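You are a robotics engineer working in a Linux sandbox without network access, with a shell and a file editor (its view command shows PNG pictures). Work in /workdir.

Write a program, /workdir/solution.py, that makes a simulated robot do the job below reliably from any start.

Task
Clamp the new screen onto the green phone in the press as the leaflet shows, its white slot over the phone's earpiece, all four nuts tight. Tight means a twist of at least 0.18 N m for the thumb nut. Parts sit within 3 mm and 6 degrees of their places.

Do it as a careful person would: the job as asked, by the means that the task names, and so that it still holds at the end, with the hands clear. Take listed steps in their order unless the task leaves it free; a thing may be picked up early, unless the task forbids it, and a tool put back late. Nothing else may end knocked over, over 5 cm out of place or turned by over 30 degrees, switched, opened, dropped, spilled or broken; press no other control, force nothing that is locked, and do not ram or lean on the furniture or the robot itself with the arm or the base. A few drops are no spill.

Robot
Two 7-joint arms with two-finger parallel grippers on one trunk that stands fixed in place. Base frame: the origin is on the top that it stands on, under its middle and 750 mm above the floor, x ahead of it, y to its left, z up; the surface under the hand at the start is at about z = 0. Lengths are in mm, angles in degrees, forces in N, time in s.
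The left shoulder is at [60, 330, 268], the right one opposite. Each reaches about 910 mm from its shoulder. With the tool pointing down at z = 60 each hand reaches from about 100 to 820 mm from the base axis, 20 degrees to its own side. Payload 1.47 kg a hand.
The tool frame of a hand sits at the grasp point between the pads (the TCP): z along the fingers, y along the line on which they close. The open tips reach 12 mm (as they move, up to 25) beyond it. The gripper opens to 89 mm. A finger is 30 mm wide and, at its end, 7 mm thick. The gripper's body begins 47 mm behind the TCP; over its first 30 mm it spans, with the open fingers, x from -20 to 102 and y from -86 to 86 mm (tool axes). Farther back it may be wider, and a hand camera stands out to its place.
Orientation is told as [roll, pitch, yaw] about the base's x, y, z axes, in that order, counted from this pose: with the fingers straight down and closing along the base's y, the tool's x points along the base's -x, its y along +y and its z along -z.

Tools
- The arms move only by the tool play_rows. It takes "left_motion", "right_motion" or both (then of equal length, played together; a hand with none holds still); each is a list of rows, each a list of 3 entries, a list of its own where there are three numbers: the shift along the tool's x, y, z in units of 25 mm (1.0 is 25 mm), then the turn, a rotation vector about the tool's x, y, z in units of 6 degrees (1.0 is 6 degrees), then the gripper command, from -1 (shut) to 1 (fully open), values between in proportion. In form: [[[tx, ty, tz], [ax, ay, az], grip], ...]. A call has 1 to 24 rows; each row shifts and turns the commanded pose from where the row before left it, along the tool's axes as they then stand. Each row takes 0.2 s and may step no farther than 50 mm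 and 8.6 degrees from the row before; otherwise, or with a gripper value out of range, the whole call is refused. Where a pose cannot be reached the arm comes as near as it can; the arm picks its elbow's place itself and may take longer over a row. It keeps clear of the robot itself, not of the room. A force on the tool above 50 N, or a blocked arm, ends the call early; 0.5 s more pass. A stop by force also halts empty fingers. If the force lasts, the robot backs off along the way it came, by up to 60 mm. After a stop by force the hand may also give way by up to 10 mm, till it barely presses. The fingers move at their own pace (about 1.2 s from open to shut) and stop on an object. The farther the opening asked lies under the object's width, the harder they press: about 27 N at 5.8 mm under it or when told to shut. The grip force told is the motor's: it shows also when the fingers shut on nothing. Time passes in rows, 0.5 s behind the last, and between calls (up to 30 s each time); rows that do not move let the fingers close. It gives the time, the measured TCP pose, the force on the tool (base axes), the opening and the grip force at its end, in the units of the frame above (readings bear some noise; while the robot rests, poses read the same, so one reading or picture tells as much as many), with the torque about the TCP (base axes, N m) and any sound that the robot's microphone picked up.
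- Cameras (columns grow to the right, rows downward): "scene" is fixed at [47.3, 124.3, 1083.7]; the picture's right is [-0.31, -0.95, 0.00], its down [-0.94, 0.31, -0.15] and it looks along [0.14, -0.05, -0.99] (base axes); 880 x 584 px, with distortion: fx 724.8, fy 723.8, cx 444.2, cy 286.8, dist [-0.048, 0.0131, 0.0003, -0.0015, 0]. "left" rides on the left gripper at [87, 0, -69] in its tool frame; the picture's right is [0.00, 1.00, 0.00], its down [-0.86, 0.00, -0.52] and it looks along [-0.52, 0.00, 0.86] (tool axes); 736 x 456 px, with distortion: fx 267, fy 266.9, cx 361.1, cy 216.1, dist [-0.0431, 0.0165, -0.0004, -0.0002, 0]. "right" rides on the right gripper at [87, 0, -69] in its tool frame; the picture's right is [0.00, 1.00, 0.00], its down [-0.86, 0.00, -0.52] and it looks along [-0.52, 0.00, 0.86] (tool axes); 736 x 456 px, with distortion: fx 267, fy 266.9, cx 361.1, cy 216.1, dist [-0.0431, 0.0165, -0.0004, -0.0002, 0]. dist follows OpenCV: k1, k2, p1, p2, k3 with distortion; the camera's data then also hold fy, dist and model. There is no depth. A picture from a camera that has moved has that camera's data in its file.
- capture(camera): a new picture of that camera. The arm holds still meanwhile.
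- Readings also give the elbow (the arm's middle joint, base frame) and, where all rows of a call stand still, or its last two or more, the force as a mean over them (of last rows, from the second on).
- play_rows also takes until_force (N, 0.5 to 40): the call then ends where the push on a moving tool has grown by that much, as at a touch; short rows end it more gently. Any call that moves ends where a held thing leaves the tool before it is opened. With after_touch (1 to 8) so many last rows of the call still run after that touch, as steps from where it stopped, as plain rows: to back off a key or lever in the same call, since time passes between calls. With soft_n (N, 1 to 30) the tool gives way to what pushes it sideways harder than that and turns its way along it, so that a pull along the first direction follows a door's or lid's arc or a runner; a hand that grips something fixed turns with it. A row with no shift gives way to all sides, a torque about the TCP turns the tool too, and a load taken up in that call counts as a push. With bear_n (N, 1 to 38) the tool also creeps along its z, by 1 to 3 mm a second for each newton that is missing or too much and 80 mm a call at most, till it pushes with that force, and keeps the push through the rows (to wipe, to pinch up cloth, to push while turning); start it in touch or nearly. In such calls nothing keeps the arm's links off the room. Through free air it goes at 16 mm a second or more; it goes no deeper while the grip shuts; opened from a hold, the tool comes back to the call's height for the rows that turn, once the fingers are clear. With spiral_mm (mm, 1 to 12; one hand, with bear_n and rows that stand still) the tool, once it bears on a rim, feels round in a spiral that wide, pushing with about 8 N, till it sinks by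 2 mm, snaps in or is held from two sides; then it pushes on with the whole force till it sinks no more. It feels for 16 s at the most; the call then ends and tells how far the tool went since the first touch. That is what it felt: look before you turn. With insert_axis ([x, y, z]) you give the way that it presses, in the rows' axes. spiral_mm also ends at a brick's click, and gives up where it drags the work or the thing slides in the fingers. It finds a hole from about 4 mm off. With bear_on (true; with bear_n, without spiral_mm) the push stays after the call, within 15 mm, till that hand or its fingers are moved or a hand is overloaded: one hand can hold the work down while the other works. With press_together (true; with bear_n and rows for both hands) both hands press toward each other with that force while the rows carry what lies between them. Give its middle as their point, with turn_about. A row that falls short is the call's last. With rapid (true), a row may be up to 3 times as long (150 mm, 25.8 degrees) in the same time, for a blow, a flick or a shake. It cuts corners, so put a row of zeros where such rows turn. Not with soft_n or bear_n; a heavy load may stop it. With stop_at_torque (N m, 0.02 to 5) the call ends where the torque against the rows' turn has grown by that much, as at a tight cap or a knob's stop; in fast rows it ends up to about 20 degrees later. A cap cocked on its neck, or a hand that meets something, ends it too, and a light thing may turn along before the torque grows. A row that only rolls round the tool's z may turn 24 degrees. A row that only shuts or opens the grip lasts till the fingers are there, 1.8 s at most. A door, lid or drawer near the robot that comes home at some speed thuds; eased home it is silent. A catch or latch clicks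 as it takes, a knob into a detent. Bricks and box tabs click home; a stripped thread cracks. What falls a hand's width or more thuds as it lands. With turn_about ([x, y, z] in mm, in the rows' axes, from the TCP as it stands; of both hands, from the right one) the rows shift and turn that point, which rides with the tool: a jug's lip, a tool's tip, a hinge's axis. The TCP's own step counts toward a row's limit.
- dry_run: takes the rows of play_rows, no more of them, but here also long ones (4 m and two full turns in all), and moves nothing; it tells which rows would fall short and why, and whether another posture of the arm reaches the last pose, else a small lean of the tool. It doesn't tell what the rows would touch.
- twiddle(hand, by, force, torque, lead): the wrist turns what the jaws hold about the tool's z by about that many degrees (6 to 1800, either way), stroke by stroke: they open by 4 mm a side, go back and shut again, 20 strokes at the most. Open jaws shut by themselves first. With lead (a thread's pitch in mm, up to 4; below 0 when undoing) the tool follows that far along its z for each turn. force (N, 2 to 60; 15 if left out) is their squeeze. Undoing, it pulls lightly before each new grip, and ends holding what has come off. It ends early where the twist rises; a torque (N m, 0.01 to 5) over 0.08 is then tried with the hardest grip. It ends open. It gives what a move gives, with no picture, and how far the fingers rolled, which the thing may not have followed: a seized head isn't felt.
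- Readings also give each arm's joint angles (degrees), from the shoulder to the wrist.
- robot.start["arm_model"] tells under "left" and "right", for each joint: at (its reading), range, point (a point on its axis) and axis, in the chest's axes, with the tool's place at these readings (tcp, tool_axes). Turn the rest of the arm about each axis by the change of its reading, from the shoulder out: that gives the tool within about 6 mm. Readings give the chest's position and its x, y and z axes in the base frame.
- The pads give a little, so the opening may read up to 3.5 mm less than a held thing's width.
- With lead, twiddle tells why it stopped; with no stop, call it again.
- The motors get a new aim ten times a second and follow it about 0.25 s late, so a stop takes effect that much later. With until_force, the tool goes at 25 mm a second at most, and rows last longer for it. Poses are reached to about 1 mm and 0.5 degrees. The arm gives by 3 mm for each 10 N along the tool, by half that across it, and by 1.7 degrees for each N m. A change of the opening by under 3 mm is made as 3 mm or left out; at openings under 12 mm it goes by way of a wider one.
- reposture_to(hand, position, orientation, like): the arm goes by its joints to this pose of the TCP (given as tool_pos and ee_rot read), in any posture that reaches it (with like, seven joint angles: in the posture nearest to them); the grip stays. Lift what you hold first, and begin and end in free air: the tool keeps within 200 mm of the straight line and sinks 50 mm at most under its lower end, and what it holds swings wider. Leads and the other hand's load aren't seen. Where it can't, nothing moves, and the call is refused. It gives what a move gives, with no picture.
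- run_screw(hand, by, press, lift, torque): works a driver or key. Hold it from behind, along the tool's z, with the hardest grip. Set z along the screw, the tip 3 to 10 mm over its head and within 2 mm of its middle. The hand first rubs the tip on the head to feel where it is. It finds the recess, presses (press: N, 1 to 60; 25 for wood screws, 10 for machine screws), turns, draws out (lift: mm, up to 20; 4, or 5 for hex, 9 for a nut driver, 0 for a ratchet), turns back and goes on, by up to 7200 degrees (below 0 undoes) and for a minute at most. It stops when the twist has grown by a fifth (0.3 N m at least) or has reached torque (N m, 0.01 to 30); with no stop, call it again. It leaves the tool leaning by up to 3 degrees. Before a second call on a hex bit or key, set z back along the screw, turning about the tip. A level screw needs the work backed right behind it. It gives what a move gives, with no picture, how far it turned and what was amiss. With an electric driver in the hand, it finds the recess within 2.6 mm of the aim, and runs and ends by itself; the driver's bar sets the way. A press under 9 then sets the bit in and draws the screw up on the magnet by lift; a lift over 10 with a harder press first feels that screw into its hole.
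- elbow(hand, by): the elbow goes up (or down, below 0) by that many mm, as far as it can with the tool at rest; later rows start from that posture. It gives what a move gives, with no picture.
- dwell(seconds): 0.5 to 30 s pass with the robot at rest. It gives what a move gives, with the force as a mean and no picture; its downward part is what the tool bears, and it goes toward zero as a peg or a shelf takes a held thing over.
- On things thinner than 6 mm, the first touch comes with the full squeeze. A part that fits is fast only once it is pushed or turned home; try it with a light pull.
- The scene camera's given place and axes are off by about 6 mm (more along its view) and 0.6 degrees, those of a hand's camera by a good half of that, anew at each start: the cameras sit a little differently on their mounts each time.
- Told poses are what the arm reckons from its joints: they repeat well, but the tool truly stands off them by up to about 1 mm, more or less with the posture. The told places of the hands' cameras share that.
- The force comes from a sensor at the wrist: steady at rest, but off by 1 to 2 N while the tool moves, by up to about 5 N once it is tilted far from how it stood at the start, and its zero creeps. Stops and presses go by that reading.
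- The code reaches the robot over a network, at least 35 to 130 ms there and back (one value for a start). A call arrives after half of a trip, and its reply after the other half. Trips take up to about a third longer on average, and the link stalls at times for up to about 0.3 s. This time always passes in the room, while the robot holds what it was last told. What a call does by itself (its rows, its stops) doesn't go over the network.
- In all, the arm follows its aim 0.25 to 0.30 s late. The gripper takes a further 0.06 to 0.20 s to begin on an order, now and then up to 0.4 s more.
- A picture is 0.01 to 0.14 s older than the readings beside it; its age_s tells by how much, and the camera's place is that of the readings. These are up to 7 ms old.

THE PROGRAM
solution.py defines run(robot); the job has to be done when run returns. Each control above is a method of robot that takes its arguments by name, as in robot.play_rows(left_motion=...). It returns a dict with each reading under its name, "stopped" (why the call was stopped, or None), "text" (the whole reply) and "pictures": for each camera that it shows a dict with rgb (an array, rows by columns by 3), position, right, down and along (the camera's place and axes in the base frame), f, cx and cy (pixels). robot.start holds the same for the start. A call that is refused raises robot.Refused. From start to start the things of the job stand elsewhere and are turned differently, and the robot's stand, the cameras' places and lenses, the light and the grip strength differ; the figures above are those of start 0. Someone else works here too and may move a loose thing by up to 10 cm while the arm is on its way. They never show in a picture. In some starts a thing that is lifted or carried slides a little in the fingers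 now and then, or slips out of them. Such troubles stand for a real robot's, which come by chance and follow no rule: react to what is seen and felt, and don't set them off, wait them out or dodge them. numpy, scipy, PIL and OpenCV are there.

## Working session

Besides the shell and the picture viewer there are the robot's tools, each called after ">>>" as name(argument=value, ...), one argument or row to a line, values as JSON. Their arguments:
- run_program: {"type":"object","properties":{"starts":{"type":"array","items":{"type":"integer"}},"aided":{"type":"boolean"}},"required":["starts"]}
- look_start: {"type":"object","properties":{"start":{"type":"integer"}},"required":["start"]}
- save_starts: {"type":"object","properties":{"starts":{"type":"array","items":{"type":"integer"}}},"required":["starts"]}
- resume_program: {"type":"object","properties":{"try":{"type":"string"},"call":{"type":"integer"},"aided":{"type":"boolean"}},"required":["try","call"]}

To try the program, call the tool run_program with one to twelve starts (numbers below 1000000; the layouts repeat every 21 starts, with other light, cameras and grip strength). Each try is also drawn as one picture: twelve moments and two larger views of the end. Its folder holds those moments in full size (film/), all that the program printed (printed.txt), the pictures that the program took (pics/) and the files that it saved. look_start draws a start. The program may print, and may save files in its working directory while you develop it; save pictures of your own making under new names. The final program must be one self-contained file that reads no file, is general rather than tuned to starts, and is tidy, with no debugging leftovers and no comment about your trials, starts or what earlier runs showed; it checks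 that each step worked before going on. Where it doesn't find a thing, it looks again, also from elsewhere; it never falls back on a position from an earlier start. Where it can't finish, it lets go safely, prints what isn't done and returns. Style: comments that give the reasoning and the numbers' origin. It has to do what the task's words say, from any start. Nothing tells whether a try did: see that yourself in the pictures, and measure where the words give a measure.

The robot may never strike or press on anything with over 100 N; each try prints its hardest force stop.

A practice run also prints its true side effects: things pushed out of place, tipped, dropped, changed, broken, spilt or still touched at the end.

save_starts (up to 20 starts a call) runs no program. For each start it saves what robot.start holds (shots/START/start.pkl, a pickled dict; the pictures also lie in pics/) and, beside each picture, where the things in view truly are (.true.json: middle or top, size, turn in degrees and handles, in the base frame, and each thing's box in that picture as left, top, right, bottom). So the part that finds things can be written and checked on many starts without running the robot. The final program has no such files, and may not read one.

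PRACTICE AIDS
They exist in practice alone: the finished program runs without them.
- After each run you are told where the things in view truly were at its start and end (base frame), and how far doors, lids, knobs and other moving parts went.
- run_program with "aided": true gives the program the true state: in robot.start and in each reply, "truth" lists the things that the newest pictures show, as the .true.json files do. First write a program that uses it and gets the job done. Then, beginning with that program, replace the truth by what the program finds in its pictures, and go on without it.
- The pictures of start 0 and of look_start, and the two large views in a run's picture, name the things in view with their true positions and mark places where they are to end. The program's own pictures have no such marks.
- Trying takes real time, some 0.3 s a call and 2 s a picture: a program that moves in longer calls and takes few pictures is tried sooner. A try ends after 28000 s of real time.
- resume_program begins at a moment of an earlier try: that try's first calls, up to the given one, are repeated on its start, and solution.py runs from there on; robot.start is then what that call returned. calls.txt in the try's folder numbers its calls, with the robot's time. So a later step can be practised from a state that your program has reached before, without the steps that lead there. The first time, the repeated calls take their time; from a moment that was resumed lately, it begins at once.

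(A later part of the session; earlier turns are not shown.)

```bash
cd /workdir; wc -l src/*.py; ls dev bak runs | head -120; cat dev/build.sh
```

```text
   138 src/a_geometry.py
   184 src/b_shapes.py
   238 src/c_vision.py
   329 src/d_finding.py
   164 src/e_room.py
   292 src/f_arms.py
   279 src/g_plans.py
   257 src/h_bench.py
    94 src/i_planner.py
   206 src/j_errand.py
   226 src/k_job.py
  2407 total
bak:
025
027
028
033
035

dev:
build.sh
cal.pkl
calls.py
core0.py
e1.py
e10.py
e11.py
e12.py
e13.py
e14.py
e2.py
e3.py
e4.py
e5.py
e6.py
e7.py
e8.py
e9.py
e_scr.py
e_stub.py
found.pkl
lib.py
mk.sh
mlib.py
mount0.pkl
nt.sh
pics.py
replay.py
resume.py
sheet.py
stat.py
sub.py
sum.sh
t1.py
t10.py
t11.py
t12.py
t13.py
t14.py
t2.py
t20.py
t21.py
t22.py
t23.py
t24.py
t25.py
t26.py
t27.py
t28.py
t29.py
t3.py
t30.py
t31.py
t32.py
t4.py
t5.py
t6.py
t7.py
t8.py
t9.py
tail.py
tr.py
why.py

runs:
003_start17
004_start0
005_start0
006_start0
007_start0
008_start0
009_start1
009_start12
010_start10
010_start2
010_start21
010_start22
010_start3
010_start4
010_start5
010_start6
010_start7
010_start8
010_start9
011_start11
011_start13
011_start14
011_start15
011_start16
011_start17
011_start18
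011_start19
011_start20
011_start33
012_start0
013_start0
014_start0
015_start0
016_start0
017_start0
018_start0
019_start0
020_start0
021_start0
022_start16
022_start2
022_start3
022_start6
023_start0
024_start0
024_start33
025_start105
#!/bin/bash
# build.sh dev [inject-dict] -> with logging; build.sh -> final (note() lines removed)
cd /workdir
if [ "$1" = dev ]; then cat src/*.py dev/tail.py | sed "s/^#INJECT/INJECT = dict($2)/" > solution.py
else cat src/*.py | grep -v '^ *note(' > solution.py; fi
python3 -m py_compile solution.py && wc -l solution.py
```

```bash
cd /workdir; cat src/a_*.py src/b_*.py
```

```text
"""Builds up the phone press as its leaflet shows: corner stops, pad, phone, screen, plate, bars, washers
and nuts, and then tightens the nuts crosswise.

The hands' cameras survey the table and are calibrated on the parts themselves. Each part is measured
again from close by, carried by whichever arm reaches both it and its seat (or else by way of the table),
set in by feel, and checked in a picture. A part that was moved or has slipped is searched for, and
turned back on its feet if need be.
"""
import collections
import contextlib
import functools
import itertools
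import re

import cv2
import numpy as np
from scipy import ndimage
from scipy.spatial import ConvexHull
from scipy.spatial.transform import Rotation


# --------------------------------------------------------------------------------------
# Poses: 4 x 4 matrices, in mm; angles are in degrees throughout.
# --------------------------------------------------------------------------------------

def frame(position=(0, 0, 0), axes=None):
    pose = np.eye(4)
    pose[:3, 3] = position
    if axes is not None:
        pose[:3, :3] = axes
    return pose


def shift(x=0.0, y=0.0, z=0.0):
    return frame((x, y, z))


def twist(motion):
    """A pose from six numbers: a shift and a rotation vector."""
    return frame(motion[:3], cv2.Rodrigues(np.radians(np.array(motion[3:], float)))[0])


def untwist(pose):
    return np.r_[pose[:3, 3], Rotation.from_matrix(pose[:3, :3]).as_rotvec(degrees=True)]


def turn(x=0.0, y=0.0, z=0.0):
    return twist((0, 0, 0, x, y, z))


def upright(x, y, yaw=0.0, z=0.0):
    return twist((x, y, z, 0, 0, yaw))


def inverse(pose):
    return np.linalg.inv(pose)


def nudged(pose, motion):
    """The pose shifted along the base's axes, and turned about them where it stands."""
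    step = twist(motion)
    return frame(place_of(pose) + place_of(step), step[:3, :3] @ pose[:3, :3])


def tilt_up(way):
    """The least turn that makes a direction point straight up."""
    axis = np.cross(way, (0, 0, 1))
    angle = np.degrees(np.arctan2(norm(axis), way[2]))
    return turn(*angle * unit(axis)) if norm(axis) > 1e-6 else turn(x=angle)


def apply(pose, points):
    return np.asarray(points, float) @ pose[:3, :3].T + pose[:3, 3]


def place_of(pose):
    return pose[:3, 3]


def yaw_of(pose):
    return np.degrees(np.arctan2(pose[1, 0], pose[0, 0]))


def lean_of(pose):
    """How far a pose's z axis is from the vertical, up or down."""
    return np.degrees(np.arccos(min(1.0, abs(pose[2, 2]))))


def wrap(angle, period=360.0):
    return (angle + period / 2) % period - period / 2


def norm(vectors):
    return np.linalg.norm(vectors, axis=-1)


def unit(vectors):
    return vectors / np.maximum(norm(vectors), 1e-9)[..., None]


def apart(a, b):
    """The distance and the angle between two poses."""
    step = untwist(inverse(a) @ b)
    return norm(step[:3]), norm(step[3:])


def blend(a, b, share):
    return a @ twist(share * untwist(inverse(a) @ b))


def raised(pose, by):
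    return shift(z=by) @ pose


def at_least(pose, z):
    return raised(pose, max(z - pose[2, 3], 0))


def backed(tool, by):
    """A tool's pose drawn back along its fingers."""
    return tool @ shift(z=-by)


def ramp(value, zero, one):
    """A soft threshold: 0 at `zero` and beyond, 1 at `one` and beyond."""
    return np.clip((value - zero) / (one - zero), 0, 1)


# The tool with its fingers straight down, from which the robot counts its orientation.
DOWN = turn(y=180)


def tool_pose(position, roll_pitch_yaw):
    return frame(position, Rotation.from_euler('xyz', roll_pitch_yaw, degrees=True).as_matrix()) @ DOWN


def roll_pitch_yaw(pose):
    return Rotation.from_matrix((pose @ DOWN)[:3, :3]).as_euler('xyz', degrees=True)


# --------------------------------------------------------------------------------------
# Shapes. All sizes were measured in close pictures of the kit and of the hand.
# --------------------------------------------------------------------------------------

def oblong(length, width, radius=0.0, at=(0, 0)):
    """The outline of a rectangle with rounded corners, anticlockwise."""
    points = []
    for k, (sx, sy) in enumerate(((1, 1), (-1, 1), (-1, -1), (1, -1))):
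        for angle in np.radians(90 * k + np.linspace(0, 90, 4 if radius else 1)):
            points.append((sx * (length / 2 - radius) + radius * np.cos(angle),
                           sy * (width / 2 - radius) + radius * np.sin(angle)))
    return np.array(points) + at


def disc(diameter, at=(0, 0), sides=24):
    """A polygon whose sides, where edges are sampled, touch the circle."""
    angles = np.arange(sides) * 2 * np.pi / sides
    return diameter / 2 / np.cos(np.pi / sides) * np.c_[np.cos(angles), np.sin(angles)] + at


def at_height(outline, z):
    return np.c_[outline, np.full(len(outline), float(z))]


def prism(outline, low, high):
    return np.r_[at_height(outline, low), at_height(outline, high)]


class Shape:
    """Convex solids, which hide and obstruct, and samples of the edges that pictures show.

    An edge sample is a point, the edge's direction, the normals of the two faces that meet
    there, and 1 if the edge is sharp or 0 if it shows only as an outline.
    """

    def __init__(self, spacing=4.0):
        self.spacing = spacing
        self.corners, self.planes = [], []
        self.edges = np.zeros((0, 13))

    def solid(self, corners):
        self.corners.append(corners)
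        self.planes.append(np.unique(ConvexHull(corners).equations.round(6), axis=0))
        return self

    def edge(self, a, b, normal1, normal2, sharp=1):
        # Long edges are sampled more thinly, so that short ones keep their say in a fit.
        count = int(np.clip(round(norm(b - a) / self.spacing), 1, 14))
        points = a + (b - a) * ((np.arange(count) + 0.5) / count)[:, None]
        rest = np.r_[unit(b - a), normal1, normal2, sharp]
        self.edges = np.r_[self.edges, np.c_[points, np.tile(rest, (count, 1))]]

    def walls(self, *levels):
        """The edges of an upright body that is given as (outline, z) from its foot up."""
        rings = [at_height(outline, z) for outline, z in levels]
        count = len(rings[0])
        sides = [unit(np.cross(np.roll(a, -1, 0) - a, b - a)) for a, b in zip(rings, rings[1:])]
        faces = [np.tile((0, 0, -1), (count, 1))] + sides + [np.tile((0, 0, 1), (count, 1))]
        for k, ring in enumerate(rings):
            for i in range(count):
                j = (i + 1) % count
                if faces[k][i] @ faces[k + 1][i] < 0.99:
                    self.edge(ring[i], ring[j], faces[k][i], faces[k + 1][i])
                if k and ring[0, 2] - rings[k - 1][0, 2] > 3:
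                    self.edge(rings[k - 1][j], ring[j], faces[k][i], faces[k][j],
                              faces[k][i] @ faces[k][j] < 0.5)
        return self

    def body(self, *levels):
        return self.solid(np.concatenate([at_height(*level) for level in levels])).walls(*levels)

    def block(self, outline, low, high):
        return self.body((outline, low), (outline, high))

    def mark(self, outline, z, facing=1):
        """The rim of a hole or of a patch on a face that looks up (or down)."""
        rim = at_height(outline, z)
        for a, b in zip(rim, np.roll(rim, -1, 0)):
            self.edge(a, b, (0, 0, facing), (0, 0, facing))
        return self

    def hides(self, eye, points):
        """Which of the points lie in or behind a solid, seen from `eye` (all in own axes)."""
        hidden = np.zeros(len(points), bool)
        for planes in self.planes:
            # Shrunk by 0.3 mm, so that a solid doesn't hide the edges on its own faces.
            start = planes[:, :3] @ eye + planes[:, 3] + 0.3
            rate = (points - eye) @ planes[:, :3].T
            rate[abs(rate) < 1e-9] = 1e-9
            enter = np.where(rate < 0, -start / rate, 0).max(1)
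            leave = np.where(rate > 0, -start / rate, 1).min(1)
            hidden |= np.maximum(enter, 0) < np.minimum(leave, 1)
        return hidden


BASE_TOP, PEG_TOP, STUD_TOP = 14.0, 27.0, 64.0
CORNERS = ((1, 1), (-1, 1), (-1, -1), (1, -1))
PEGS = np.array(CORNERS) * (75.5, 40.5)
STUDS = np.array(CORNERS) * (40.0, 48.0)


def press_shape():
    shape = Shape().block(oblong(190, 130, 6), 0, BASE_TOP)
    for peg, stud in zip(PEGS, STUDS):
        shape.body((oblong(8, 8, at=peg), BASE_TOP), (oblong(8, 8, at=peg), PEG_TOP - 2),
                   (oblong(6, 6, at=peg), PEG_TOP))
        shape.body((disc(7.5, stud, 12), BASE_TOP), (disc(7.5, stud, 12), STUD_TOP - 2),
                   (disc(6, stud, 12), STUD_TOP))
    return shape


def stop_shape():
    """A square socket at the origin; its arms reach along -x and -y and are chamfered inside."""
    def outline(inner):
        return np.array([(8, 8), (-8, 8), (-8, 1), (-24, 1), (-24, inner), (inner, inner),
                         (inner, -24), (1, -24), (1, -8), (8, -8)], float)
    shape = Shape(2.5).walls((outline(-8), 0), (outline(-8), 16.6), (outline(-5.6), 19))
    for block in (oblong(16, 16), oblong(25, 9, at=(-11.5, -3.5)), oblong(9, 25, at=(-3.5, -11.5))):
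        shape.solid(np.r_[prism(block, 0, 16.6), at_height(np.where(block == -8, -5.6, block), 19)])
    return shape.mark(oblong(8.4, 8.4), 19).mark(oblong(8.4, 8.4), 0, -1)


def holed(shape, diameter, height, places=((0, 0),)):
    for at in places:
        shape.mark(disc(diameter, at, 16), height).mark(disc(diameter, at, 16), 0, -1)
    return shape


PANEL, BATTERY = oblong(104, 54, at=(-7.7, 0)), oblong(24, 14, at=(-31.7, 0))
EARPIECE, SLOT = oblong(5, 18, at=(57.7, 0)), oblong(3.2, 18, at=(57.8, 0))
SHAPES = {
    'press': press_shape(),
    'stop': stop_shape(),
    'pad': Shape().block(oblong(132, 62, 6), 0, 6),
    'phone': Shape().block(oblong(134, 64, 7), 0, 8).mark(PANEL, 6.5).mark(BATTERY, 6.5).mark(EARPIECE, 6.5),
    'screen': Shape().block(oblong(131, 61, 6), 0, 2).mark(SLOT, 2),
    'plate': Shape().block(oblong(132, 62, 6.5), 0, 10),
    'bar': holed(Shape().block(oblong(124, 24), 0, 12), 10, 12, ((48, 0), (-48, 0))),
    'washer': holed(Shape().block(disc(20), 0, 4), 9, 4),
    'nut': holed(Shape().block(disc(16), 0, 6).block(disc(28), 6, 16), 8.8, 16),
}

HEIGHT = {kind: max(corners[:, 2].max() for corners in shape.corners) for kind, shape in SHAPES.items()}


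def lowest_point(kind, pose):
    return apply(pose, np.concatenate(SHAPES[kind].corners))[:, 2].min()


def lying(kind, up):
    """A part's pose on the table with that direction of its own pointing up, its middle over the origin."""
    corners = apply(tilt_up(up), np.concatenate(SHAPES[kind].corners))
    return shift(*-corners.mean(0)[:2], -corners[:, 2].min()) @ tilt_up(up)


OPEN = 89.0


def tip_reach(opening):
    """How far the tips stand beyond the TCP: the fingers swing on links of 55 mm."""
    return np.sqrt(55 ** 2 - ((opening - 17.9) / 2) ** 2) - 29.6


def finger_sections(opening):
    """A finger's sections from its tip up, as (half width, inner y, outer y, z) at both ends."""
    y, z = opening / 2, tip_reach(opening)
    return (((15, y, y + 7.5, z), (15, y, y + 7.5, z - 7)),
            ((15, y, y + 14, z - 7), (15, y, y + 17, z - 42)),
            ((19, y, y + 17, z - 42), (19, y, y + 36, z - 62)),
            ((19, y, y + 36, z - 62), (19, min(y, 20), y + 42, -77)))


@functools.lru_cache(maxsize=None)
def hand_shape(opening, margin=1.5):
    """What of the hand its own camera sees, grown by a margin, in the tool frame."""
    shape = Shape().solid(prism(oblong(66 + 2 * margin, 120), -140, margin - 47))
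    for side in (1, -1):
        for section in finger_sections(opening):
            shape.solid(np.array([(sx * (half + margin), side * y, z + grow * margin)
                                  for (half, inner, outer, z), grow in zip(section, (1, -1))
                                  for sx in (1, -1) for y in (inner - margin, outer + margin)]))
    return shape
```

```bash
cd /workdir; cat src/c_*.py
```

```text
# --------------------------------------------------------------------------------------
# Pictures, and fitting shapes to their edges.
# --------------------------------------------------------------------------------------

# A hand's camera in the tool frame, as the robot's readings give it.
CAMERA = frame((87, 0, -70), np.array([(0, 1, 0), (-0.8560, 0, -0.5170), (-0.5170, 0, 0.8560)]).T)


class Mount:
    """What is learnt of a hand's camera: how it sits, how the arm stands off, how it sees the wood."""

    def __init__(self):
        self.camera, self.arm = np.eye(4), np.eye(4)
        self.known = False
        self.wood = None


class View:
    """A picture of a hand's camera."""

    def __init__(self, picture, mount, opening):
        self.rgb = picture['rgb']
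        axes = np.array([picture['right'], picture['down'], picture['along']]).T
        self.told = frame(picture['position'], Rotation.from_matrix(axes).as_matrix())
        self.mount, self.opening = mount, opening
        self.focal = np.array([picture['f'], picture.get('fy', picture['f'])])
        self.centre = np.array([picture['cx'], picture['cy']])
        self.distortion = picture.get('dist', (0, 0, 0, 0, 0))
        # Blur mixes light, not pixel values: only in linear light does an edge stay in its place.
        self.light = cv2.GaussianBlur((self.rgb.astype(np.float32) / 255) ** 2.2, (0, 0), 0.6)
        self.cache = {}

    @property
    def pose(self):
        return self.mount.arm @ self.told @ self.mount.camera

    @property
    def tool(self):
        return self.mount.arm @ self.told @ inverse(CAMERA)

    @property
    def hand(self):
        """The hand as a thing that hides others; widely, while the camera's place on it is unsure."""
        return hand_shape(round(self.opening), 1.5 if self.mount.known else 6.0), self.tool

    def pixels(self, points, camera=None):
        """Where points of the base frame show; those behind the camera fall far outside."""
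        camera = self.pose if camera is None else camera
        seen = (points - camera[:3, 3]) @ camera[:3, :3]
        depth = np.maximum(seen[..., 2], 1e-3)
        x, y = seen[..., 0] / depth, seen[..., 1] / depth
        k1, k2, p1, p2, k3 = self.distortion
        r = np.minimum(x * x + y * y, 4.0)
        radial = 1 + r * (k1 + r * (k2 + r * k3))
        bent = np.stack([x * radial + 2 * p1 * x * y + p2 * (r + 2 * x * x),
                         y * radial + p1 * (r + 2 * y * y) + 2 * p2 * x * y], -1)
        return np.clip(self.centre + self.focal * bent, -1e4, 1e4)

    def within(self, pixels, margin=4):
        size = np.array(self.rgb.shape[1::-1])
        return ((pixels > margin) & (pixels < size - 1 - margin)).all(-1)

    def cover(self, things):
        """A picture that is 1 where the things, each a (shape, pose), stand."""
        mask = np.zeros(self.rgb.shape[:2], np.uint8)
        camera = self.pose
        for shape, pose in things:
            for corners in shape.corners:
                # Filled with points, as the lens bends long edges and parts may lie behind it.
                pairs = corners[:, None] + (corners - corners[:, None]) * np.linspace(0, 0.5, 5)[:, None, None, None]
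                points = apply(pose, (pairs if len(corners) <= 8 else corners).reshape(-1, 3))
                points = points[(points - place_of(camera)) @ camera[:3, 2] > 10]
                if len(points):
                    fill(mask, self.pixels(points, camera))
        return mask

    @property
    def open_view(self):
        """1 where the picture isn't taken up by the hand."""
        if self.cache.get('known') != self.mount.known:
            self.cache.update(known=self.mount.known, open=1 - self.cover([self.hand]).astype(np.float32))
        return self.cache['open']

    @property
    def tints(self):
        """Red over green, blue over green and brightness, as logarithms: shade changes only the last."""
        red, green, blue = cv2.split(np.log(self.light + 0.004))
        return np.dstack([red - green, blue - green, (red + green + blue) / 3])

    def colour(self, name):
        """How much each pixel looks like that stuff, from 0 to 1."""
        if name not in self.cache:
            self.cache.update(colours(*cv2.split(self.tints - self.mount.wood)))
        return self.cache[name]


def colours(red, blue, bright):
    """Sorts tints that are taken relative to the table's wood, which undoes a camera's colour cast.

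    As (red, blue) the stuffs lie at: yellow plastic and brass (0, -1.4), the pad (1.5, 0), the bars
    (-2, 1.9), the press (-0.85, 0.8), and all that is white, grey or black (-0.45, 0.6). The
    thresholds run about midway between them. Brass that glares drifts to (-0.55, 0), and the wood's
    grain runs out to (0.18, -0.32).
    """
    grain = np.clip((0.18 * red - 0.32 * blue) / 0.135, -0.3, 1)
    wood = ramp(np.hypot(red - 0.18 * grain, blue + 0.32 * grain), 0.32, 0.18)
    # Light and dark are judged against the wood nearby, since the lighting is uneven.
    bright = bright - cv2.blur(wood * bright, (101, 101)) / (cv2.blur(wood, (101, 101)) + 0.05)
    grey = ramp(np.hypot(red + 0.55, blue - 0.7), 0.6, 0.4)
    teal = grey * ramp(red, -0.55, -0.7) * ramp(bright, -2.0, -1.4)
    orange = ramp(red, 0.35, 0.55) * ramp(red, 1.3, 1.1) * ramp(blue, 0.0, -0.2)
    found = {
        'wood': wood,
        'yellow': ramp(-blue - 1.2 * np.clip(red, -0.55, 0), 0.42, 0.75) * ramp(red, 0.9, 0.6),
        'red': ramp(red, 0.8, 1.15) * ramp(blue, -0.6, -0.35),
        'blue': ramp(blue, 1.1, 1.45),
        'teal': teal,
        'orange': orange,
        'dark': grey * ramp(bright, -1.0, -1.6),
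        'light': grey * ramp(bright, -1.5, -0.9),
        'white': grey * ramp(red, -0.7, -0.55) * ramp(bright, -0.5, 0.2),
        'grey': np.maximum(grey, orange),
    }
    return {name: share.astype(np.float32) for name, share in found.items()}


def fill(mask, pixels):
    cv2.fillConvexPoly(mask, cv2.convexHull((16 * pixels).round().astype(np.int32)), 1, shift=4)


def sample(image, pixels, outside=0.0, smooth=cv2.INTER_LINEAR):
    """The image's values at an array of pixel places of two dimensions."""
    return cv2.remap(image, pixels.astype(np.float32), None, smooth,
                     borderMode=cv2.BORDER_CONSTANT, borderValue=(outside,) * 4)


def hidden_by(things, eye, points):
    hidden = np.zeros(len(points), bool)
    for shape, pose in things:
        back = inverse(pose)
        hidden |= shape.hides(apply(back, eye), apply(back, points))
    return hidden


class Sight:
    """The edges of one shape that one view shows, and where the picture has them. With `behind`,
    only those that this thing would hide if it were there."""

    def __init__(self, view, shape, pose, others=(), behind=None):
        self.view = view
        eye = place_of(view.pose)
        own_eye = apply(inverse(pose), eye)
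        edges = shape.edges
        toward = unit(own_eye - edges[:, :3])
        facing1, facing2 = (toward * edges[:, 6:9]).sum(1), (toward * edges[:, 9:12]).sum(1)
        shows = ((facing1 > 0) != (facing2 > 0)) | ((edges[:, 12] > 0) & (np.maximum(facing1, facing2) > 0))
        edges = edges[shows]
        points = apply(pose, edges[:, :3])
        clear = ~shape.hides(own_eye, edges[:, :3]) | (edges[:, 6:9] == edges[:, 9:12]).all(1)
        total = clear.sum()
        clear &= view.within(view.pixels(points)) & ~hidden_by([view.hand, *others], eye, points)
        self.share = clear.sum() / max(total, 1)
        if behind:
            clear &= hidden_by([behind], eye, points)
        self.points, self.ways = edges[clear, :3], edges[clear, 3:6]
        self.weight = np.zeros(len(self.points))

    def seek(self, pose, camera, reach):
        """Finds each sample's edge in the picture, at most `reach` pixels across from it."""
        view = self.view
        pixels = view.pixels(apply(pose, self.points), camera)
        along = unit(view.pixels(apply(pose, self.points + 0.1 * self.ways), camera) - pixels)
        self.across = along[:, ::-1] * (-1, 1)
        steps = np.arange(-reach - 1, reach + 1.01, 0.5)
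        lines = pixels[:, None] + self.across[:, None] * steps[:, None]
        profile = sum(sample(view.light, lines + k * along[:, None], smooth=cv2.INTER_CUBIC) for k in (-1, 0, 1)) / 3
        # The step in the light, relative to the light there: about 1 for a plain edge.
        slope = norm(profile[:, 2:] - profile[:, :-2]) * 4 / (abs(profile.mean((1, 2)))[:, None] + 0.006) ** 0.75
        before, here, after, steps = slope[:, :-2], slope[:, 1:-1], slope[:, 2:], steps[2:-2]
        merit = np.where((here >= before) & (here > after), here * np.exp(-(steps / reach) ** 2), 0)
        best = np.arange(len(merit)), merit.argmax(1)
        bend = np.minimum(before[best] - 2 * here[best] + after[best], -1e-6)
        offset = steps[best[1]] + 0.25 * (before[best] - after[best]) / bend
        strength = np.where(merit[best] > 0, here[best], 0)
        self.weight = np.where(strength > 0.3, np.minimum(strength / 1.5, 1), 0)
        self.found = pixels + self.across * np.clip(offset, -reach, reach)[:, None]

    def misses(self, pose, camera):
        return ((self.view.pixels(apply(pose, self.points), camera) - self.found) * self.across).sum(1)


def adjust(sights, poses, spread, reaches):
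    """Finds the numbers x for which the shapes' edges lie best on the pictures' edges.

    poses(x) gives a (shape's pose, camera's pose) for each sight. `spread` is how far each
    number is expected to be from zero; zero holds it. The search narrows through `reaches`.
    """
    spread = np.array(spread, float)
    x, free = np.zeros(len(spread)), np.flatnonzero(spread)
    used = [k for k, sight in enumerate(sights) if len(sight.points)]

    def misses(x):
        pairs = poses(x)
        return np.concatenate([sights[k].misses(*pairs[k]) for k in used])

    for reach in reaches if used else ():
        pairs = poses(x)
        for k in used:
            sights[k].seek(*pairs[k], reach)
        trust = np.concatenate([sights[k].weight for k in used]) ** 2
        miss = misses(x)
        slopes = np.array([(misses(x + 0.01 * np.eye(len(x))[i]) - miss) / 0.01 for i in free]).T
        step = np.zeros(len(free))
        for _ in range(5):
            # Cauchy weights shed the samples that found another edge. A sample counts as good to a
            # pixel only, because neighbouring samples share their errors.
            weight = trust / (1 + ((miss + slopes @ step) / (reach / 4)) ** 2)
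            prior = spread[free] ** -2.0
            step = -np.linalg.solve(slopes.T @ (slopes * weight[:, None]) + np.diag(prior),
                                    slopes.T @ (weight * miss) + prior * x[free])
        x[free] += step
    return x


def hits(sights, pose):
    """For each sample of the edges in view, whether the picture has it within a pixel of its place."""
    found = []
    for sight in sights:
        if len(sight.points):
            sight.seek(pose, None, 2.0)
            found.extend((sight.weight > 0) & (abs(sight.misses(pose, None)) < 0.9))
    return found


def agreement(sights, pose):
    return np.mean(hits(sights, pose) or 0.0)
```

```bash
cd /workdir; cat src/d_*.py src/e_*.py
```

```text
# --------------------------------------------------------------------------------------
# Finding parts: colour gives places, silhouettes give the rough pose, edges the fine one.
# --------------------------------------------------------------------------------------

COLOUR = {'press': 'teal', 'stop': 'yellow', 'pad': 'red', 'phone': 'grey', 'screen': 'grey',
          'plate': 'grey', 'bar': 'blue', 'washer': 'white', 'nut': 'yellow'}
# The screen lies on a stand and the washers on a rail, unless they have fallen; all else lies on the table.
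LEVELS = {'screen': (12.0, 0.0), 'washer': (10.0, 0.0)}
# The part of the table that the arms reach, as (x from, x to, y from, y to).
TABLE = (-40.0, 660.0, -680.0, 780.0)


def grid(box, step, z=0.0):
    x, y = np.meshgrid(np.arange(box[0], box[1], step), np.arange(box[2], box[3], step), indexing='ij')
    return np.dstack([x, y, np.full(x.shape, z)])


def learn_wood(mount, views):
    """Most of the table in front of the robot is bare, so the median tint there is the wood's."""
    points = grid((0, 470, -450, 550), 10)
    tints = []
    for view in views:
        pixels = view.pixels(points)
        tints.append(sample(view.tints, pixels)[sample(view.open_view, pixels) > 0.99])
    mount.wood = np.median(np.concatenate(tints), 0).astype(np.float32)


def top_view(views, names, box, step, z, masks=()):
    """The colours at the height z as seen from above. Near and steep views count most; glare, the
    arms and all that is far off that height show elsewhere in each view and are outvoted."""
    points = grid(box, step, z)
    total, sums = 1e-12, dict.fromkeys(names, 0.0)
    for view in views:
        pixels, ray = view.pixels(points), place_of(view.pose) - points
        weight = sample(view.open_view * (1 - view.cover(masks)), pixels) * (ray[..., 2] / norm(ray)) ** 2 / norm(ray) ** 2
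        total = total + weight
        for name in names:
            sums[name] = sums[name] + weight * sample(view.colour(name), pixels)
    return {name: (sums[name] / total).astype(np.float32) for name in names}


def spots(image, wood, box, step, size, count, rim=6.0):
    """The best places, as (merit, x, y, yaw), for a patch of that size with wood round it.

    The size is a length and a width, or a diameter.
    """
    half = int((np.hypot(*np.resize(size, 2)) / 2 + rim) / step) + 2
    x, y = np.mgrid[-half:half + 1, -half:half + 1] * step
    yaws = range(0, 180, 5) if len(size) == 2 else (0,)
    merits = []
    for yaw in np.radians(yaws):
        along, across = x * np.cos(yaw) + y * np.sin(yaw), y * np.cos(yaw) - x * np.sin(yaw)
        out = (np.maximum(abs(along) - size[0] / 2, abs(across) - size[1] / 2) if len(size) == 2
               else np.hypot(x, y) - size[0] / 2)
        inside, around = out < -1, (out > 1.5) & (out < 1.5 + rim)
        # Other things round it count half as much against it as its own colour does.
        merits.append(cv2.filter2D(image, -1, inside / inside.sum())
                      - cv2.filter2D((image + 1 - wood) / 2, -1, around / around.sum()))
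    best, which = np.max(merits, 0), np.argmax(merits, 0)
    peaks = np.argwhere((best == ndimage.maximum_filter(best, int(1.5 * min(size) / step))) & (best > 0.25))
    found = [(best[i, j], box[0] + i * step, box[2] + j * step, yaws[which[i, j]]) for i, j in peaks]
    return sorted(found, reverse=True)[:count]


class Silhouette:
    """Tells for many poses of a part how well its outline covers its colour in one view."""

    def __init__(self, view, kind, pose, others=(), room=20.0):
        self.view, self.camera, self.shape = view, view.pose, SHAPES[kind]
        self.corners = np.concatenate(self.shape.corners)
        self.cuts = np.cumsum([len(corners) for corners in self.shape.corners])[:-1]
        near = apply(pose, self.corners)[:, None] + room * np.r_[np.eye(3), -np.eye(3)]
        pixels = view.pixels(near).reshape(-1, 2)
        self.origin, far = pixels.min(0).clip(-300, 1000), pixels.max(0).clip(-300, 1000)
        # Some 100 pixels across are enough for a rough pose, and keep the search quick.
        self.step = max(0.7, (far - self.origin).max() / 110)
        patch = self.origin + grid((0, far[1] - self.origin[1] + 1, 0, far[0] - self.origin[0] + 1),
                                   self.step)[..., 1::-1]
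        shown = view.open_view * (1 - view.cover(others)) if others else view.open_view
        self.shown = sample(shown, patch)
        self.votes = self.shown * (2 * sample(view.colour(COLOUR[kind]), patch) - 1)
        self.area = max(self.mask(pose).sum(), 1)

    def mask(self, pose):
        mask = np.zeros(self.votes.shape, np.uint8)
        pixels = (self.view.pixels(apply(pose, self.corners), self.camera) - self.origin) / self.step
        for piece in np.split(pixels, self.cuts):
            fill(mask, piece)
        return mask

    def merit(self, pose):
        return self.votes[self.mask(pose) > 0].sum() / self.area

    def match(self, pose):
        """The share of the part's colour inside its outline less that just outside: 1 at best."""
        mask = self.mask(pose)
        around = cv2.dilate(mask, np.ones((7, 7), np.uint8)) > cv2.dilate(mask, np.ones((3, 3), np.uint8))
        inside, outside = (self.votes[where].sum() / max(self.shown[where].sum(), 1) for where in (mask > 0, around))
        return (inside - outside) / 2


def climb(merit, pose, steps, halvings=3):
    """Improves a pose by trying the given steps (each a twist, in its own axes) to and fro."""
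    best, steps = merit(pose), np.array(steps, float)
    for _ in range(halvings):
        for _ in range(8):
            before = best
            for step in np.r_[steps, -steps]:
                value = merit(pose @ twist(step))
                if value > best:
                    best, pose = value, pose @ twist(step)
            if best == before:
                break
        steps = steps / 2
    return best, pose


def best_views(views, pose, count=4):
    """The views that show a place nearest and most from above."""
    point = place_of(pose)
    showing = [view for view in views if sample(view.open_view, view.pixels(point)[None, None])[0, 0] > 0.5]
    return sorted(showing, key=lambda view: norm(place_of(view.pose) - point))[:count]


def fit_edges(kind, pose, views, others=(), spread=(3, 3, 0, 0, 0, 4), reaches=(3, 2, 1.5, 1.5)):
    """The pose near the given one that the edges ask for, and how well they agree with it."""
    sights = [Sight(view, SHAPES[kind], pose, others) for view in views]
    pose = nudged(pose, adjust(sights, lambda x: [(nudged(pose, x), None)] * len(sights), spread, reaches))
    return pose, agreement(sights, pose)


def fit_facing(kind, pose, views, others=(), spread=(3, 3, 0, 0, 0, 4)):
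    """Like fit_edges, but also tells a pose from its twin, which takes a fitted pose."""
    pose, edges = fit_edges(kind, pose, views, others, spread)
    return fit_edges(kind, pose @ TWINS[kind], views, others, spread) if heading(kind, pose, views) < 0 else (pose, edges)


def credit(kind, pose, views, others):
    """How far a fit's agreement is to be believed, from 0 to 1. Not at all if the part would be all but
    hidden, if its face looks wrong, or if edges show that it would hide: the bare phone has the screen's outline."""
    shown = max((Sight(view, SHAPES[kind], pose, others).share for view in views), default=0)
    through = [hit for k, (shape, place) in enumerate(others) if apart(place, pose)[0] < 200 for hit in hits(
        [Sight(view, shape, place, others[:k] + others[k + 1:], (SHAPES[kind], pose)) for view in views], place)]
    face = face_match(kind, pose, views) if COLOUR[kind] == 'grey' else 1
    return ramp(shown, 0.2, 0.45) * ramp(sum(through) / (len(through) + 20), 0.55, 0.3) * ramp(face, 0.1, 0.4)


def fit_lying(kind, pose, views, others=(), any_yaw=False):
    """Fits a part that lies level near `pose`; gives its pose and a grade from 0 to 1."""
    views = best_views(views, pose)
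    if not views:
        return pose, 0.0
    outlines = [Silhouette(view, kind, pose, others) for view in views]

    def merit(pose):
        return sum(outline.merit(pose) for outline in outlines)

    middle = shift(-5, -5) if kind == 'stop' else np.eye(4)
    seeds = [pose]
    if any_yaw and kind == 'stop':
        seeds = sorted((pose @ turn(z=yaw) @ inverse(middle) for yaw in range(0, 360, 20)), key=merit)[-4:]
    steps = [(3, 0, 0, 0, 0, 0), (0, 3, 0, 0, 0, 0)]
    if kind not in ('nut', 'washer'):
        steps.append((0, 0, 0, 0, 0, 10 if kind == 'stop' else 3))
    pose = max((climb(merit, seed, steps) for seed in seeds), key=lambda pair: pair[0])[1]
    # Until the cameras are calibrated, their pictures disagree by more than edges can bridge.
    if views[0].mount.known:
        pose, edges = fit_facing(kind, pose, views, others)
    else:
        pose, edges = pose @ TWINS[kind] if heading(kind, pose, views) < 0 else pose, 1.0
    colour = np.mean([outline.match(pose) for outline in outlines])
    return pose, max(colour, 0) ** 2 * edges


def patch_means(views, image, pose, outline, z):
    """The mean of image(view) over the middle of an oblong on a part, for each view that shows it."""
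    spread = np.linspace(0.2, 0.8, 5)
    low, high = outline.min(0), outline.max(0)
    points = apply(pose, at_height(low + (high - low) * list(itertools.product(spread, spread)), z))
    means = []
    for view in views:
        pixels = view.pixels(points)[None]
        shown = sample(view.open_view, pixels)
        means.append((sample(image(view), pixels) * shown).sum() / shown.sum() if shown.mean() > 0.6 else np.nan)
    return np.array(means)


def face_match(kind, pose, views):
    """How much the upper face looks like that kind's, from 0 to 1."""
    def share(name, outline, pick=np.median):
        means = patch_means(views, lambda view: view.colour(name), pose, outline, HEIGHT[kind])
        return pick(means[means >= 0]) if (means >= 0).any() else 0.0

    if kind == 'phone':
        return max(share('orange', BATTERY), share('dark', oblong(4, 50, at=(49.5, 0)))) * share('light', PANEL)
    if kind == 'plate':
        return min(share('light', oblong(16, 50, at=(x, 0))) for x in (-56, -32, 0, 32, 56)) ** 2
    # Glass glares in some views, but not in all.
    return share('dark', oblong(100, 50), max)


def strip_mark(kind, pose, views):
    """The phone's earpiece and the screen's slot are pale strips on black at the part's +x end. This is
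    by how much such a strip stands out from both of its sides, as a logarithm of the light."""
    middle, *sides = (np.log(0.004 + patch_means(views, lambda view: view.light[..., 1].copy(), pose,
                                                 oblong(1.5, 18, at=(x, 0)), HEIGHT[kind]))
                      for x in (57.8, 52.0, 63.0))
    rise = middle - np.maximum(*sides)
    return max([0.0, *rise[rise == rise]])


def chamfer_mark(kind, pose, views):
    """How well the inner edges of a stop's arms lie in their places, from 0 to 10. The chamfer
    shifts them by a mm or two, which only close views show."""
    marks = []
    for view in (view for view in views if norm(place_of(view.pose) - place_of(pose)) < 330):
        fitted = fit_edges(kind, pose, [view], (), (1, 1, 0, 0, 0, 1.5))[0]
        sight = Sight(view, SHAPES[kind], fitted)
        if len(sight.points):
            sight.seek(fitted, None, 2.5)
            inner = (sight.points[:, :2] < -5).all(1) & (abs(sight.ways[:, 2]) < 0.5) & (sight.weight > 0)
            marks.extend((np.exp(-(sight.misses(fitted, None) / 0.7) ** 2) * sight.weight)[inner])
    return 10 * sum(marks) / (len(marks) + 5)


# Wrong ways round in which a part has the same outline: end for end, or a stop on its head.
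TWINS = {'phone': turn(z=180), 'screen': turn(z=180), 'stop': shift(z=HEIGHT['stop']) @ turn(z=90) @ turn(x=180)}


def heading(kind, pose, views):
    """About 3 if the views show the part in this pose, about -3 if in its twin, and 0 if they don't tell."""
    mark = chamfer_mark if kind == 'stop' else strip_mark
    return mark(kind, pose, views) - mark(kind, pose @ TWINS[kind], views) if kind in TWINS else 0.0


SIZES = {'teal': (190, 130), 'red': (132, 62), 'grey': (132, 62), 'blue': (124, 24), 'yellow': (27,), 'white': (20,)}


def candidates(kinds, views, box=TABLE, others=(), step=2.0):
    """All places in the box that look like one of these kinds, as (grade, kind, pose), best first."""
    names = {COLOUR[kind] for kind in kinds}
    top = top_view(views, names | {'wood'}, box, step, 9.0)
    found = []
    for name in names:
        for _, x, y, yaw in spots(top[name], top['wood'], box, step, SIZES[name], 12 if len(SIZES[name]) == 1 else 6):
            rivals = []
            for kind, level in ((kind, level) for kind in COLOUR if COLOUR[kind] == name for level in LEVELS.get(kind, (0,))):
                pose, grade = fit_lying(kind, upright(x, y, yaw, level), views, others, True)
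                if name == 'grey':
                    grade *= face_match(kind, pose, best_views(views, pose))
                rivals.append((grade, kind, pose))
            found.append(max(rivals, key=lambda rival: rival[0]))
    return sorted((entry for entry in found if entry[1] in kinds), key=lambda entry: -entry[0])


def choose(found, wanted, standing=(), least=0.15):
    """The best candidates, as many of each kind as `wanted` says, and none on another or on a standing thing."""
    chosen = []
    for grade, kind, pose in sorted(found, key=lambda entry: entry[1] != 'press'):
        above = place_of(pose)[None] * (1, 1, 0)
        if (grade > least and sum(kind == taken for taken, _ in chosen) < wanted[kind] and not hidden_by(
                [*standing, *((SHAPES[k], p) for k, p in chosen)], above[0] + (0, 0, 500), above + (0, 0, 0.5)).any()):
            chosen.append((kind, pose))
    return chosen


# The directions, in a part's own axes, that can point up once it has tumbled and come to rest: the faces of
# its hull that have its weight over them. The other parts are too flat to stay on anything but a face.
RESTS = {'nut': ((0, 0, 1), (0, 0, -1), (1, 0, 0), (1, 0, 1)),
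         'stop': ((0, 0, 1), (0, 0, -1), (1, 0, 0), (0, 1, 0), (-1, 0, 0), (0, -1, 0), (1, 1, 0), (-16, 7, 0), (7, -16, 0))}


def fit_fallen(kind, places, views, others, alike):
    """Fits a part that may have fallen, as (grade, pose): it lies at one of the places in any attitude, or
    is propped up near them. `alike` are those of the other things that have its colour."""
    views = best_views(views, places[0])
    outlines = [Silhouette(view, kind, places[0], alike, 30) for view in views]

    def merit(pose):
        return sum(outline.merit(pose) for outline in outlines)

    rough, steps = [], np.diag((3, 3, 3, 8, 8, 8) if kind in RESTS else (3, 3, 3, 6, 3, 3))
    for place, rest in itertools.product(places, (lying(kind, up) for up in RESTS.get(kind, [(0, 0, 1)]))):
        def merit_at(place, rest=rest):
            return merit(place @ rest)
        seeds = sorted((place @ turn(z=yaw) for yaw in range(0, 360, 20)), key=merit_at)[-4:]
        value, seed = max((climb(merit_at, seed, steps[[0, 1, 5]]) for seed in seeds), key=lambda pair: pair[0])
        rough.append((value, seed @ rest))
    fits = []
    for _, pose in sorted(rough, key=lambda pair: -pair[0])[:6]:
        level, level_edges = fit_facing(kind, pose, views, others)
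        free, free_edges = fit_facing(kind, climb(merit, pose, steps)[1], views, others, (3, 3, 3, 6, 6, 4))
        # With all six numbers free a fit is less sure, so it has to be clearly different and better.
        same = abs(free[2, 3] - level[2, 3]) < 2.5 and free[2, :3] @ level[2, :3] > np.cos(np.radians(4))
        fits += [(level_edges, level), (0.9 * free_edges * (not same), free)]
    return max(((edges * credit(kind, pose, views, others), pose) for edges, pose in sorted(fits, key=lambda fit: -fit[0])[:4]),
               key=lambda fit: fit[0])


def calibrate(mounts, views, things, reaches):
    """Fits the cameras' mounts and the places of things, each a (kind, pose), to all views at once.

    The spreads are those of the robot's description: a camera sits some mm and a third of a
    degree off its told place, more along its view, and an arm stands off by up to a millimetre.
    Pictures can't tell an arm's height from its camera's place along the view, so that is taken as told.
    """
    sights = [(k, Sight(view, SHAPES[kind], pose)) for k, (kind, pose) in enumerate(things)
              for view in views if view.within(view.pixels(place_of(pose)))]
    sights = [(k, sight) for k, sight in sights if sight.share > 0.6]
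    first = 9 * len(mounts)

    def state(x):
        return ({mount: (mount.arm @ shift(*x[9 * i + 6:9 * i + 9]), mount.camera @ twist(x[9 * i:9 * i + 6]))
                 for i, mount in enumerate(mounts)},
                [pose @ upright(*x[first + 3 * k:first + 3 * k + 3]) for k, (_, pose) in enumerate(things)])

    def poses(x):
        fitted, places = state(x)
        cameras = {view: fitted[view.mount][0] @ view.told @ fitted[view.mount][1] for view in views}
        return [(places[k], cameras[sight.view]) for k, sight in sights]

    spread = [4, 4, 7, 0.5, 0.5, 0.5, 0.7, 0.7, 0] * len(mounts) + [5, 5, 5] * len(things)
    fitted, places = state(adjust([sight for _, sight in sights], poses, spread, reaches))
    for mount in mounts:
        mount.arm, mount.camera = fitted[mount]
        mount.known = True
    return [(kind, pose) for (kind, _), pose in zip(things, places)]


# --------------------------------------------------------------------------------------
# The room that is free: a map of heights over the table.
# --------------------------------------------------------------------------------------

CELL = 2.0
CELLS = grid(TABLE, CELL)
# What can't be seen over counts as this tall: the leaflet's top, the tallest thing within reach.
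TALL = 265.0
# The camera mast, measured in the pictures: a round foot and a pole. Between them a plate points
# ahead and overhangs the table; a map can't hold that, so it is kept as a box, grown by 5 mm.
MAST = (Shape().solid(prism(disc(98), 0, 90)).solid(prism(oblong(70, 32, at=(-22, 0)), 0, TALL))
        .solid(prism(oblong(190, 52, at=(-18, 2)), 0, 0.1)))
OVERHANG = np.array([(-118, -29, 85), (82, 33, 110)])
# An arm's foot: a thin flange under a column. As dry_run tells, the robot keeps its fingers 85 mm from a
# column's axis from 31 mm up; only tips that reach in under that get nearer.
FOOT = Shape().solid(prism(disc(128), 0, 14)).solid(prism(disc(96), 0, TALL))
# The screen's stand is a foot with two ribs, and the washers' rail a strip on a foot, of which only
# the part counts that the fingers could meet.
STAND = functools.reduce(Shape.solid, (prism(oblong(106, 46), 0, 4), *(prism(oblong(10, 40, at=(x, 0)), 0, 12) for x in (42, -42))), Shape())
RAIL = Shape().solid(prism(oblong(190, 22), 0, 4)).solid(prism(oblong(190, 12), 0, 7))
COLUMNS, BERTH, BERTH_FROM = ((60, 330), (60, -330)), 87.0, 29.0


def cells_of(points):
    return (points[..., :2] - (TABLE[0], TABLE[2])) / CELL


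def stamp(heights, things):
    """A copy of the map with the things, each a (shape, pose), standing on it."""
    heights = heights.copy()
    for shape, pose in things:
        for corners in shape.corners:
            points, mask = apply(pose, corners), np.zeros(heights.shape, np.uint8)
            fill(mask, cells_of(points)[:, ::-1])
            np.maximum(heights, mask * np.float32(points[:, 2].max()), out=heights)
    return heights


def carve(views, things):
    """The heights of whatever else stands on the table, the things being known.

    A point is free if views see bare wood or a known thing through it. This errs on the tall side.
    """
    clear = []
    for view in views:
        bare = np.maximum(view.colour('wood') > 0.8, cv2.dilate(view.cover(things), np.ones((7, 7))))
        # Small patches don't count: print and shiny metal can have the wood's colour too.
        clear.append(view.open_view * cv2.morphologyEx(bare, cv2.MORPH_OPEN, np.ones((11, 11))))
    levels = (2, 20, 32, 46, 62, 80, 100, 125, 155, 190, 225, TALL)
    heights, solid = np.zeros(CELLS.shape[:2], np.float32), True
    for low, high in zip(levels, levels[1:]):
        votes = sum(sample(image, view.pixels(CELLS + (0, 0, low))) for view, image in zip(views, clear))
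        solid = solid & (votes < (0.9 if low == levels[0] else 1.9))
        heights[solid] = high
    return heights


def lean_leaflets(heights):
    """Cuts the leaflets down to their true shape: from a long straight foot they lean back at 60 degrees."""
    x = CELLS[:, 0, 0]
    deep = ndimage.minimum_filter1d(heights > 0, 40, axis=0, origin=-20) & (x > 400)[:, None]
    front = np.where(deep.any(0), x[deep.argmax(0)], 0)
    usual = ndimage.median_filter(front, 101)
    runs, count = ndimage.label((abs(front - usual) <= 6) & (front > 410))
    for run in range(1, count + 1):
        columns = np.flatnonzero(runs == run)
        if len(columns) * CELL > 100:
            span = slice(max(columns[0] - 8, 0), columns[-1] + 9)
            foot = front[columns].min()
            heights[x >= foot, span] = np.minimum(8 + np.tan(np.radians(60)) * (x[x >= foot, None] - foot), TALL)
    return heights


def open_ends(heights):
    """Where the wood ends along a straight line right across the map, the table ends. A hand may
    reach out over that edge, though nothing can be laid down there."""
    taken = (heights[30:280] > 0).mean(0)
    for side in (1, -1):
        for column in np.flatnonzero((taken[::side][3:] > 0.97) & (taken[::side][:-3] < 0.3)) + 3:
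            beyond = heights[:, ::side][:, column - 3:column + 45]
            beyond[beyond == TALL] = 0.1
    return heights


def widen(heights, by):
    size = 2 * int(np.ceil(by / CELL)) + 1
    return cv2.dilate(heights, cv2.getStructuringElement(cv2.MORPH_ELLIPSE, (size, size)))


def lattice(xs, ys, zs):
    return np.array(list(itertools.product(xs, ys, zs)), float)


@functools.lru_cache(maxsize=None)
def hand_points(opening):
    """Points on the fingers' ends, and on the rest of the hand and the wrist, in the tool frame."""
    tips, rest = [], []
    for k, (low, high) in enumerate(finger_sections(opening)):
        for share in (0, 0.25, 0.5, 0.75, 1) if k == 1 else (0, 0.5):
            half, inner, outer, z = np.add(low, share * np.subtract(high, low))
            ys = np.linspace(inner, outer, 2 if share % 0.5 else 3 if k < 2 else 4)
            (tips if k < 2 else rest).append(lattice(np.linspace(-half, half, 7 if k < 2 and share in (0, 0.5) else 3), np.r_[ys, -ys], [z]))
    rest.append(lattice(np.linspace(-36, 36, 5), np.linspace(-52, 52, 7), (-47, -100, -150)))
    rest.append(lattice(np.linspace(50, 104, 4), (-22, 0, 22), (-50, -95)))
    rest += [at_height(disc(84, sides=12), z) for z in (-190, -230, -270)]
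    return np.concatenate(tips), np.concatenate(rest)


def underside(kind):
    """Points on a part, near enough to each other that no stud on the widened map gets between them."""
    corners = np.concatenate(SHAPES[kind].corners)
    low, high = corners.min(0), corners.max(0)
    return lattice(*(np.linspace(a, b, int((b - a) / 18) + 2) for a, b in zip(low, high)))


# From this far behind a grasp the camera sees all of a part between the fingers.
HOVER = 75.0


def placed(points, poses):
    """The points in each of the poses."""
    return points @ np.swapaxes(poses[:, :3, :3], 1, 2) + poses[:, None, :3, 3]


def heights_at(heights, places):
    cells = np.clip(cells_of(places).round().astype(int), 0, np.array(heights.shape) - 1)
    return heights[cells[..., 0], cells[..., 1]]


class Room:
    """Tells how far a hand is from what stands on the table."""

    def __init__(self, heights):
        self.bare, self.near, self.wide = heights, widen(heights, 3), widen(heights, 10)

    def headroom(self, heights, points, poses, duck=False, fingers=False):
        """For each pose, how far the points stay above the map; below 0 they are in something.

        Only what ducks may be under the overhang or a column's berth: all else has to be free to go straight up.
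        """
        places = placed(points, poses)
        covered = ((places > OVERHANG[0]) & (places < OVERHANG[1]))[..., :3 if duck else 2].all(-1)
        ground = np.maximum(heights_at(heights, places), covered * OVERHANG[1, 2])
        for x, y in COLUMNS if fingers else ():
            ground[(np.hypot(places[..., 0] - x, places[..., 1] - y) < BERTH) & (places[..., 2] > BERTH_FROM * duck)] = TALL
        return (places[..., 2] - ground).min(1)

    def fits(self, poses, width, play, tight=False):
        """Whether a hand can come along its fingers to these poses and close on that width from so much
        play on each side: the fingers closely, the rest with room."""
        (tips, rest), (closing, _) = hand_points(round(width + 2 * play)), hand_points(round(width + play))
        free = np.ones(len(poses), bool)
        for back in (0, 5, 10, 18, 30, 45, 60, HOVER):
            way, duck = backed(poses[free], back), back < HOVER
            free[free] = ((self.headroom(self.bare if tight else self.near, np.r_[tips, closing], way, duck, True) > -0.5)
                          & (self.headroom(self.near if tight else self.wide, rest, way, duck) > 4))
        return free

    def clearance(self, poses, opening, load=np.zeros((0, 3)), closely=False):
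        """The headroom of a travelling hand, with the points of its load."""
        heights, (tips, rest) = self.bare if closely else self.wide, hand_points(round(opening))
        return np.minimum(self.headroom(heights, tips, poses, fingers=True), self.headroom(heights, np.r_[rest, load], poses))
```

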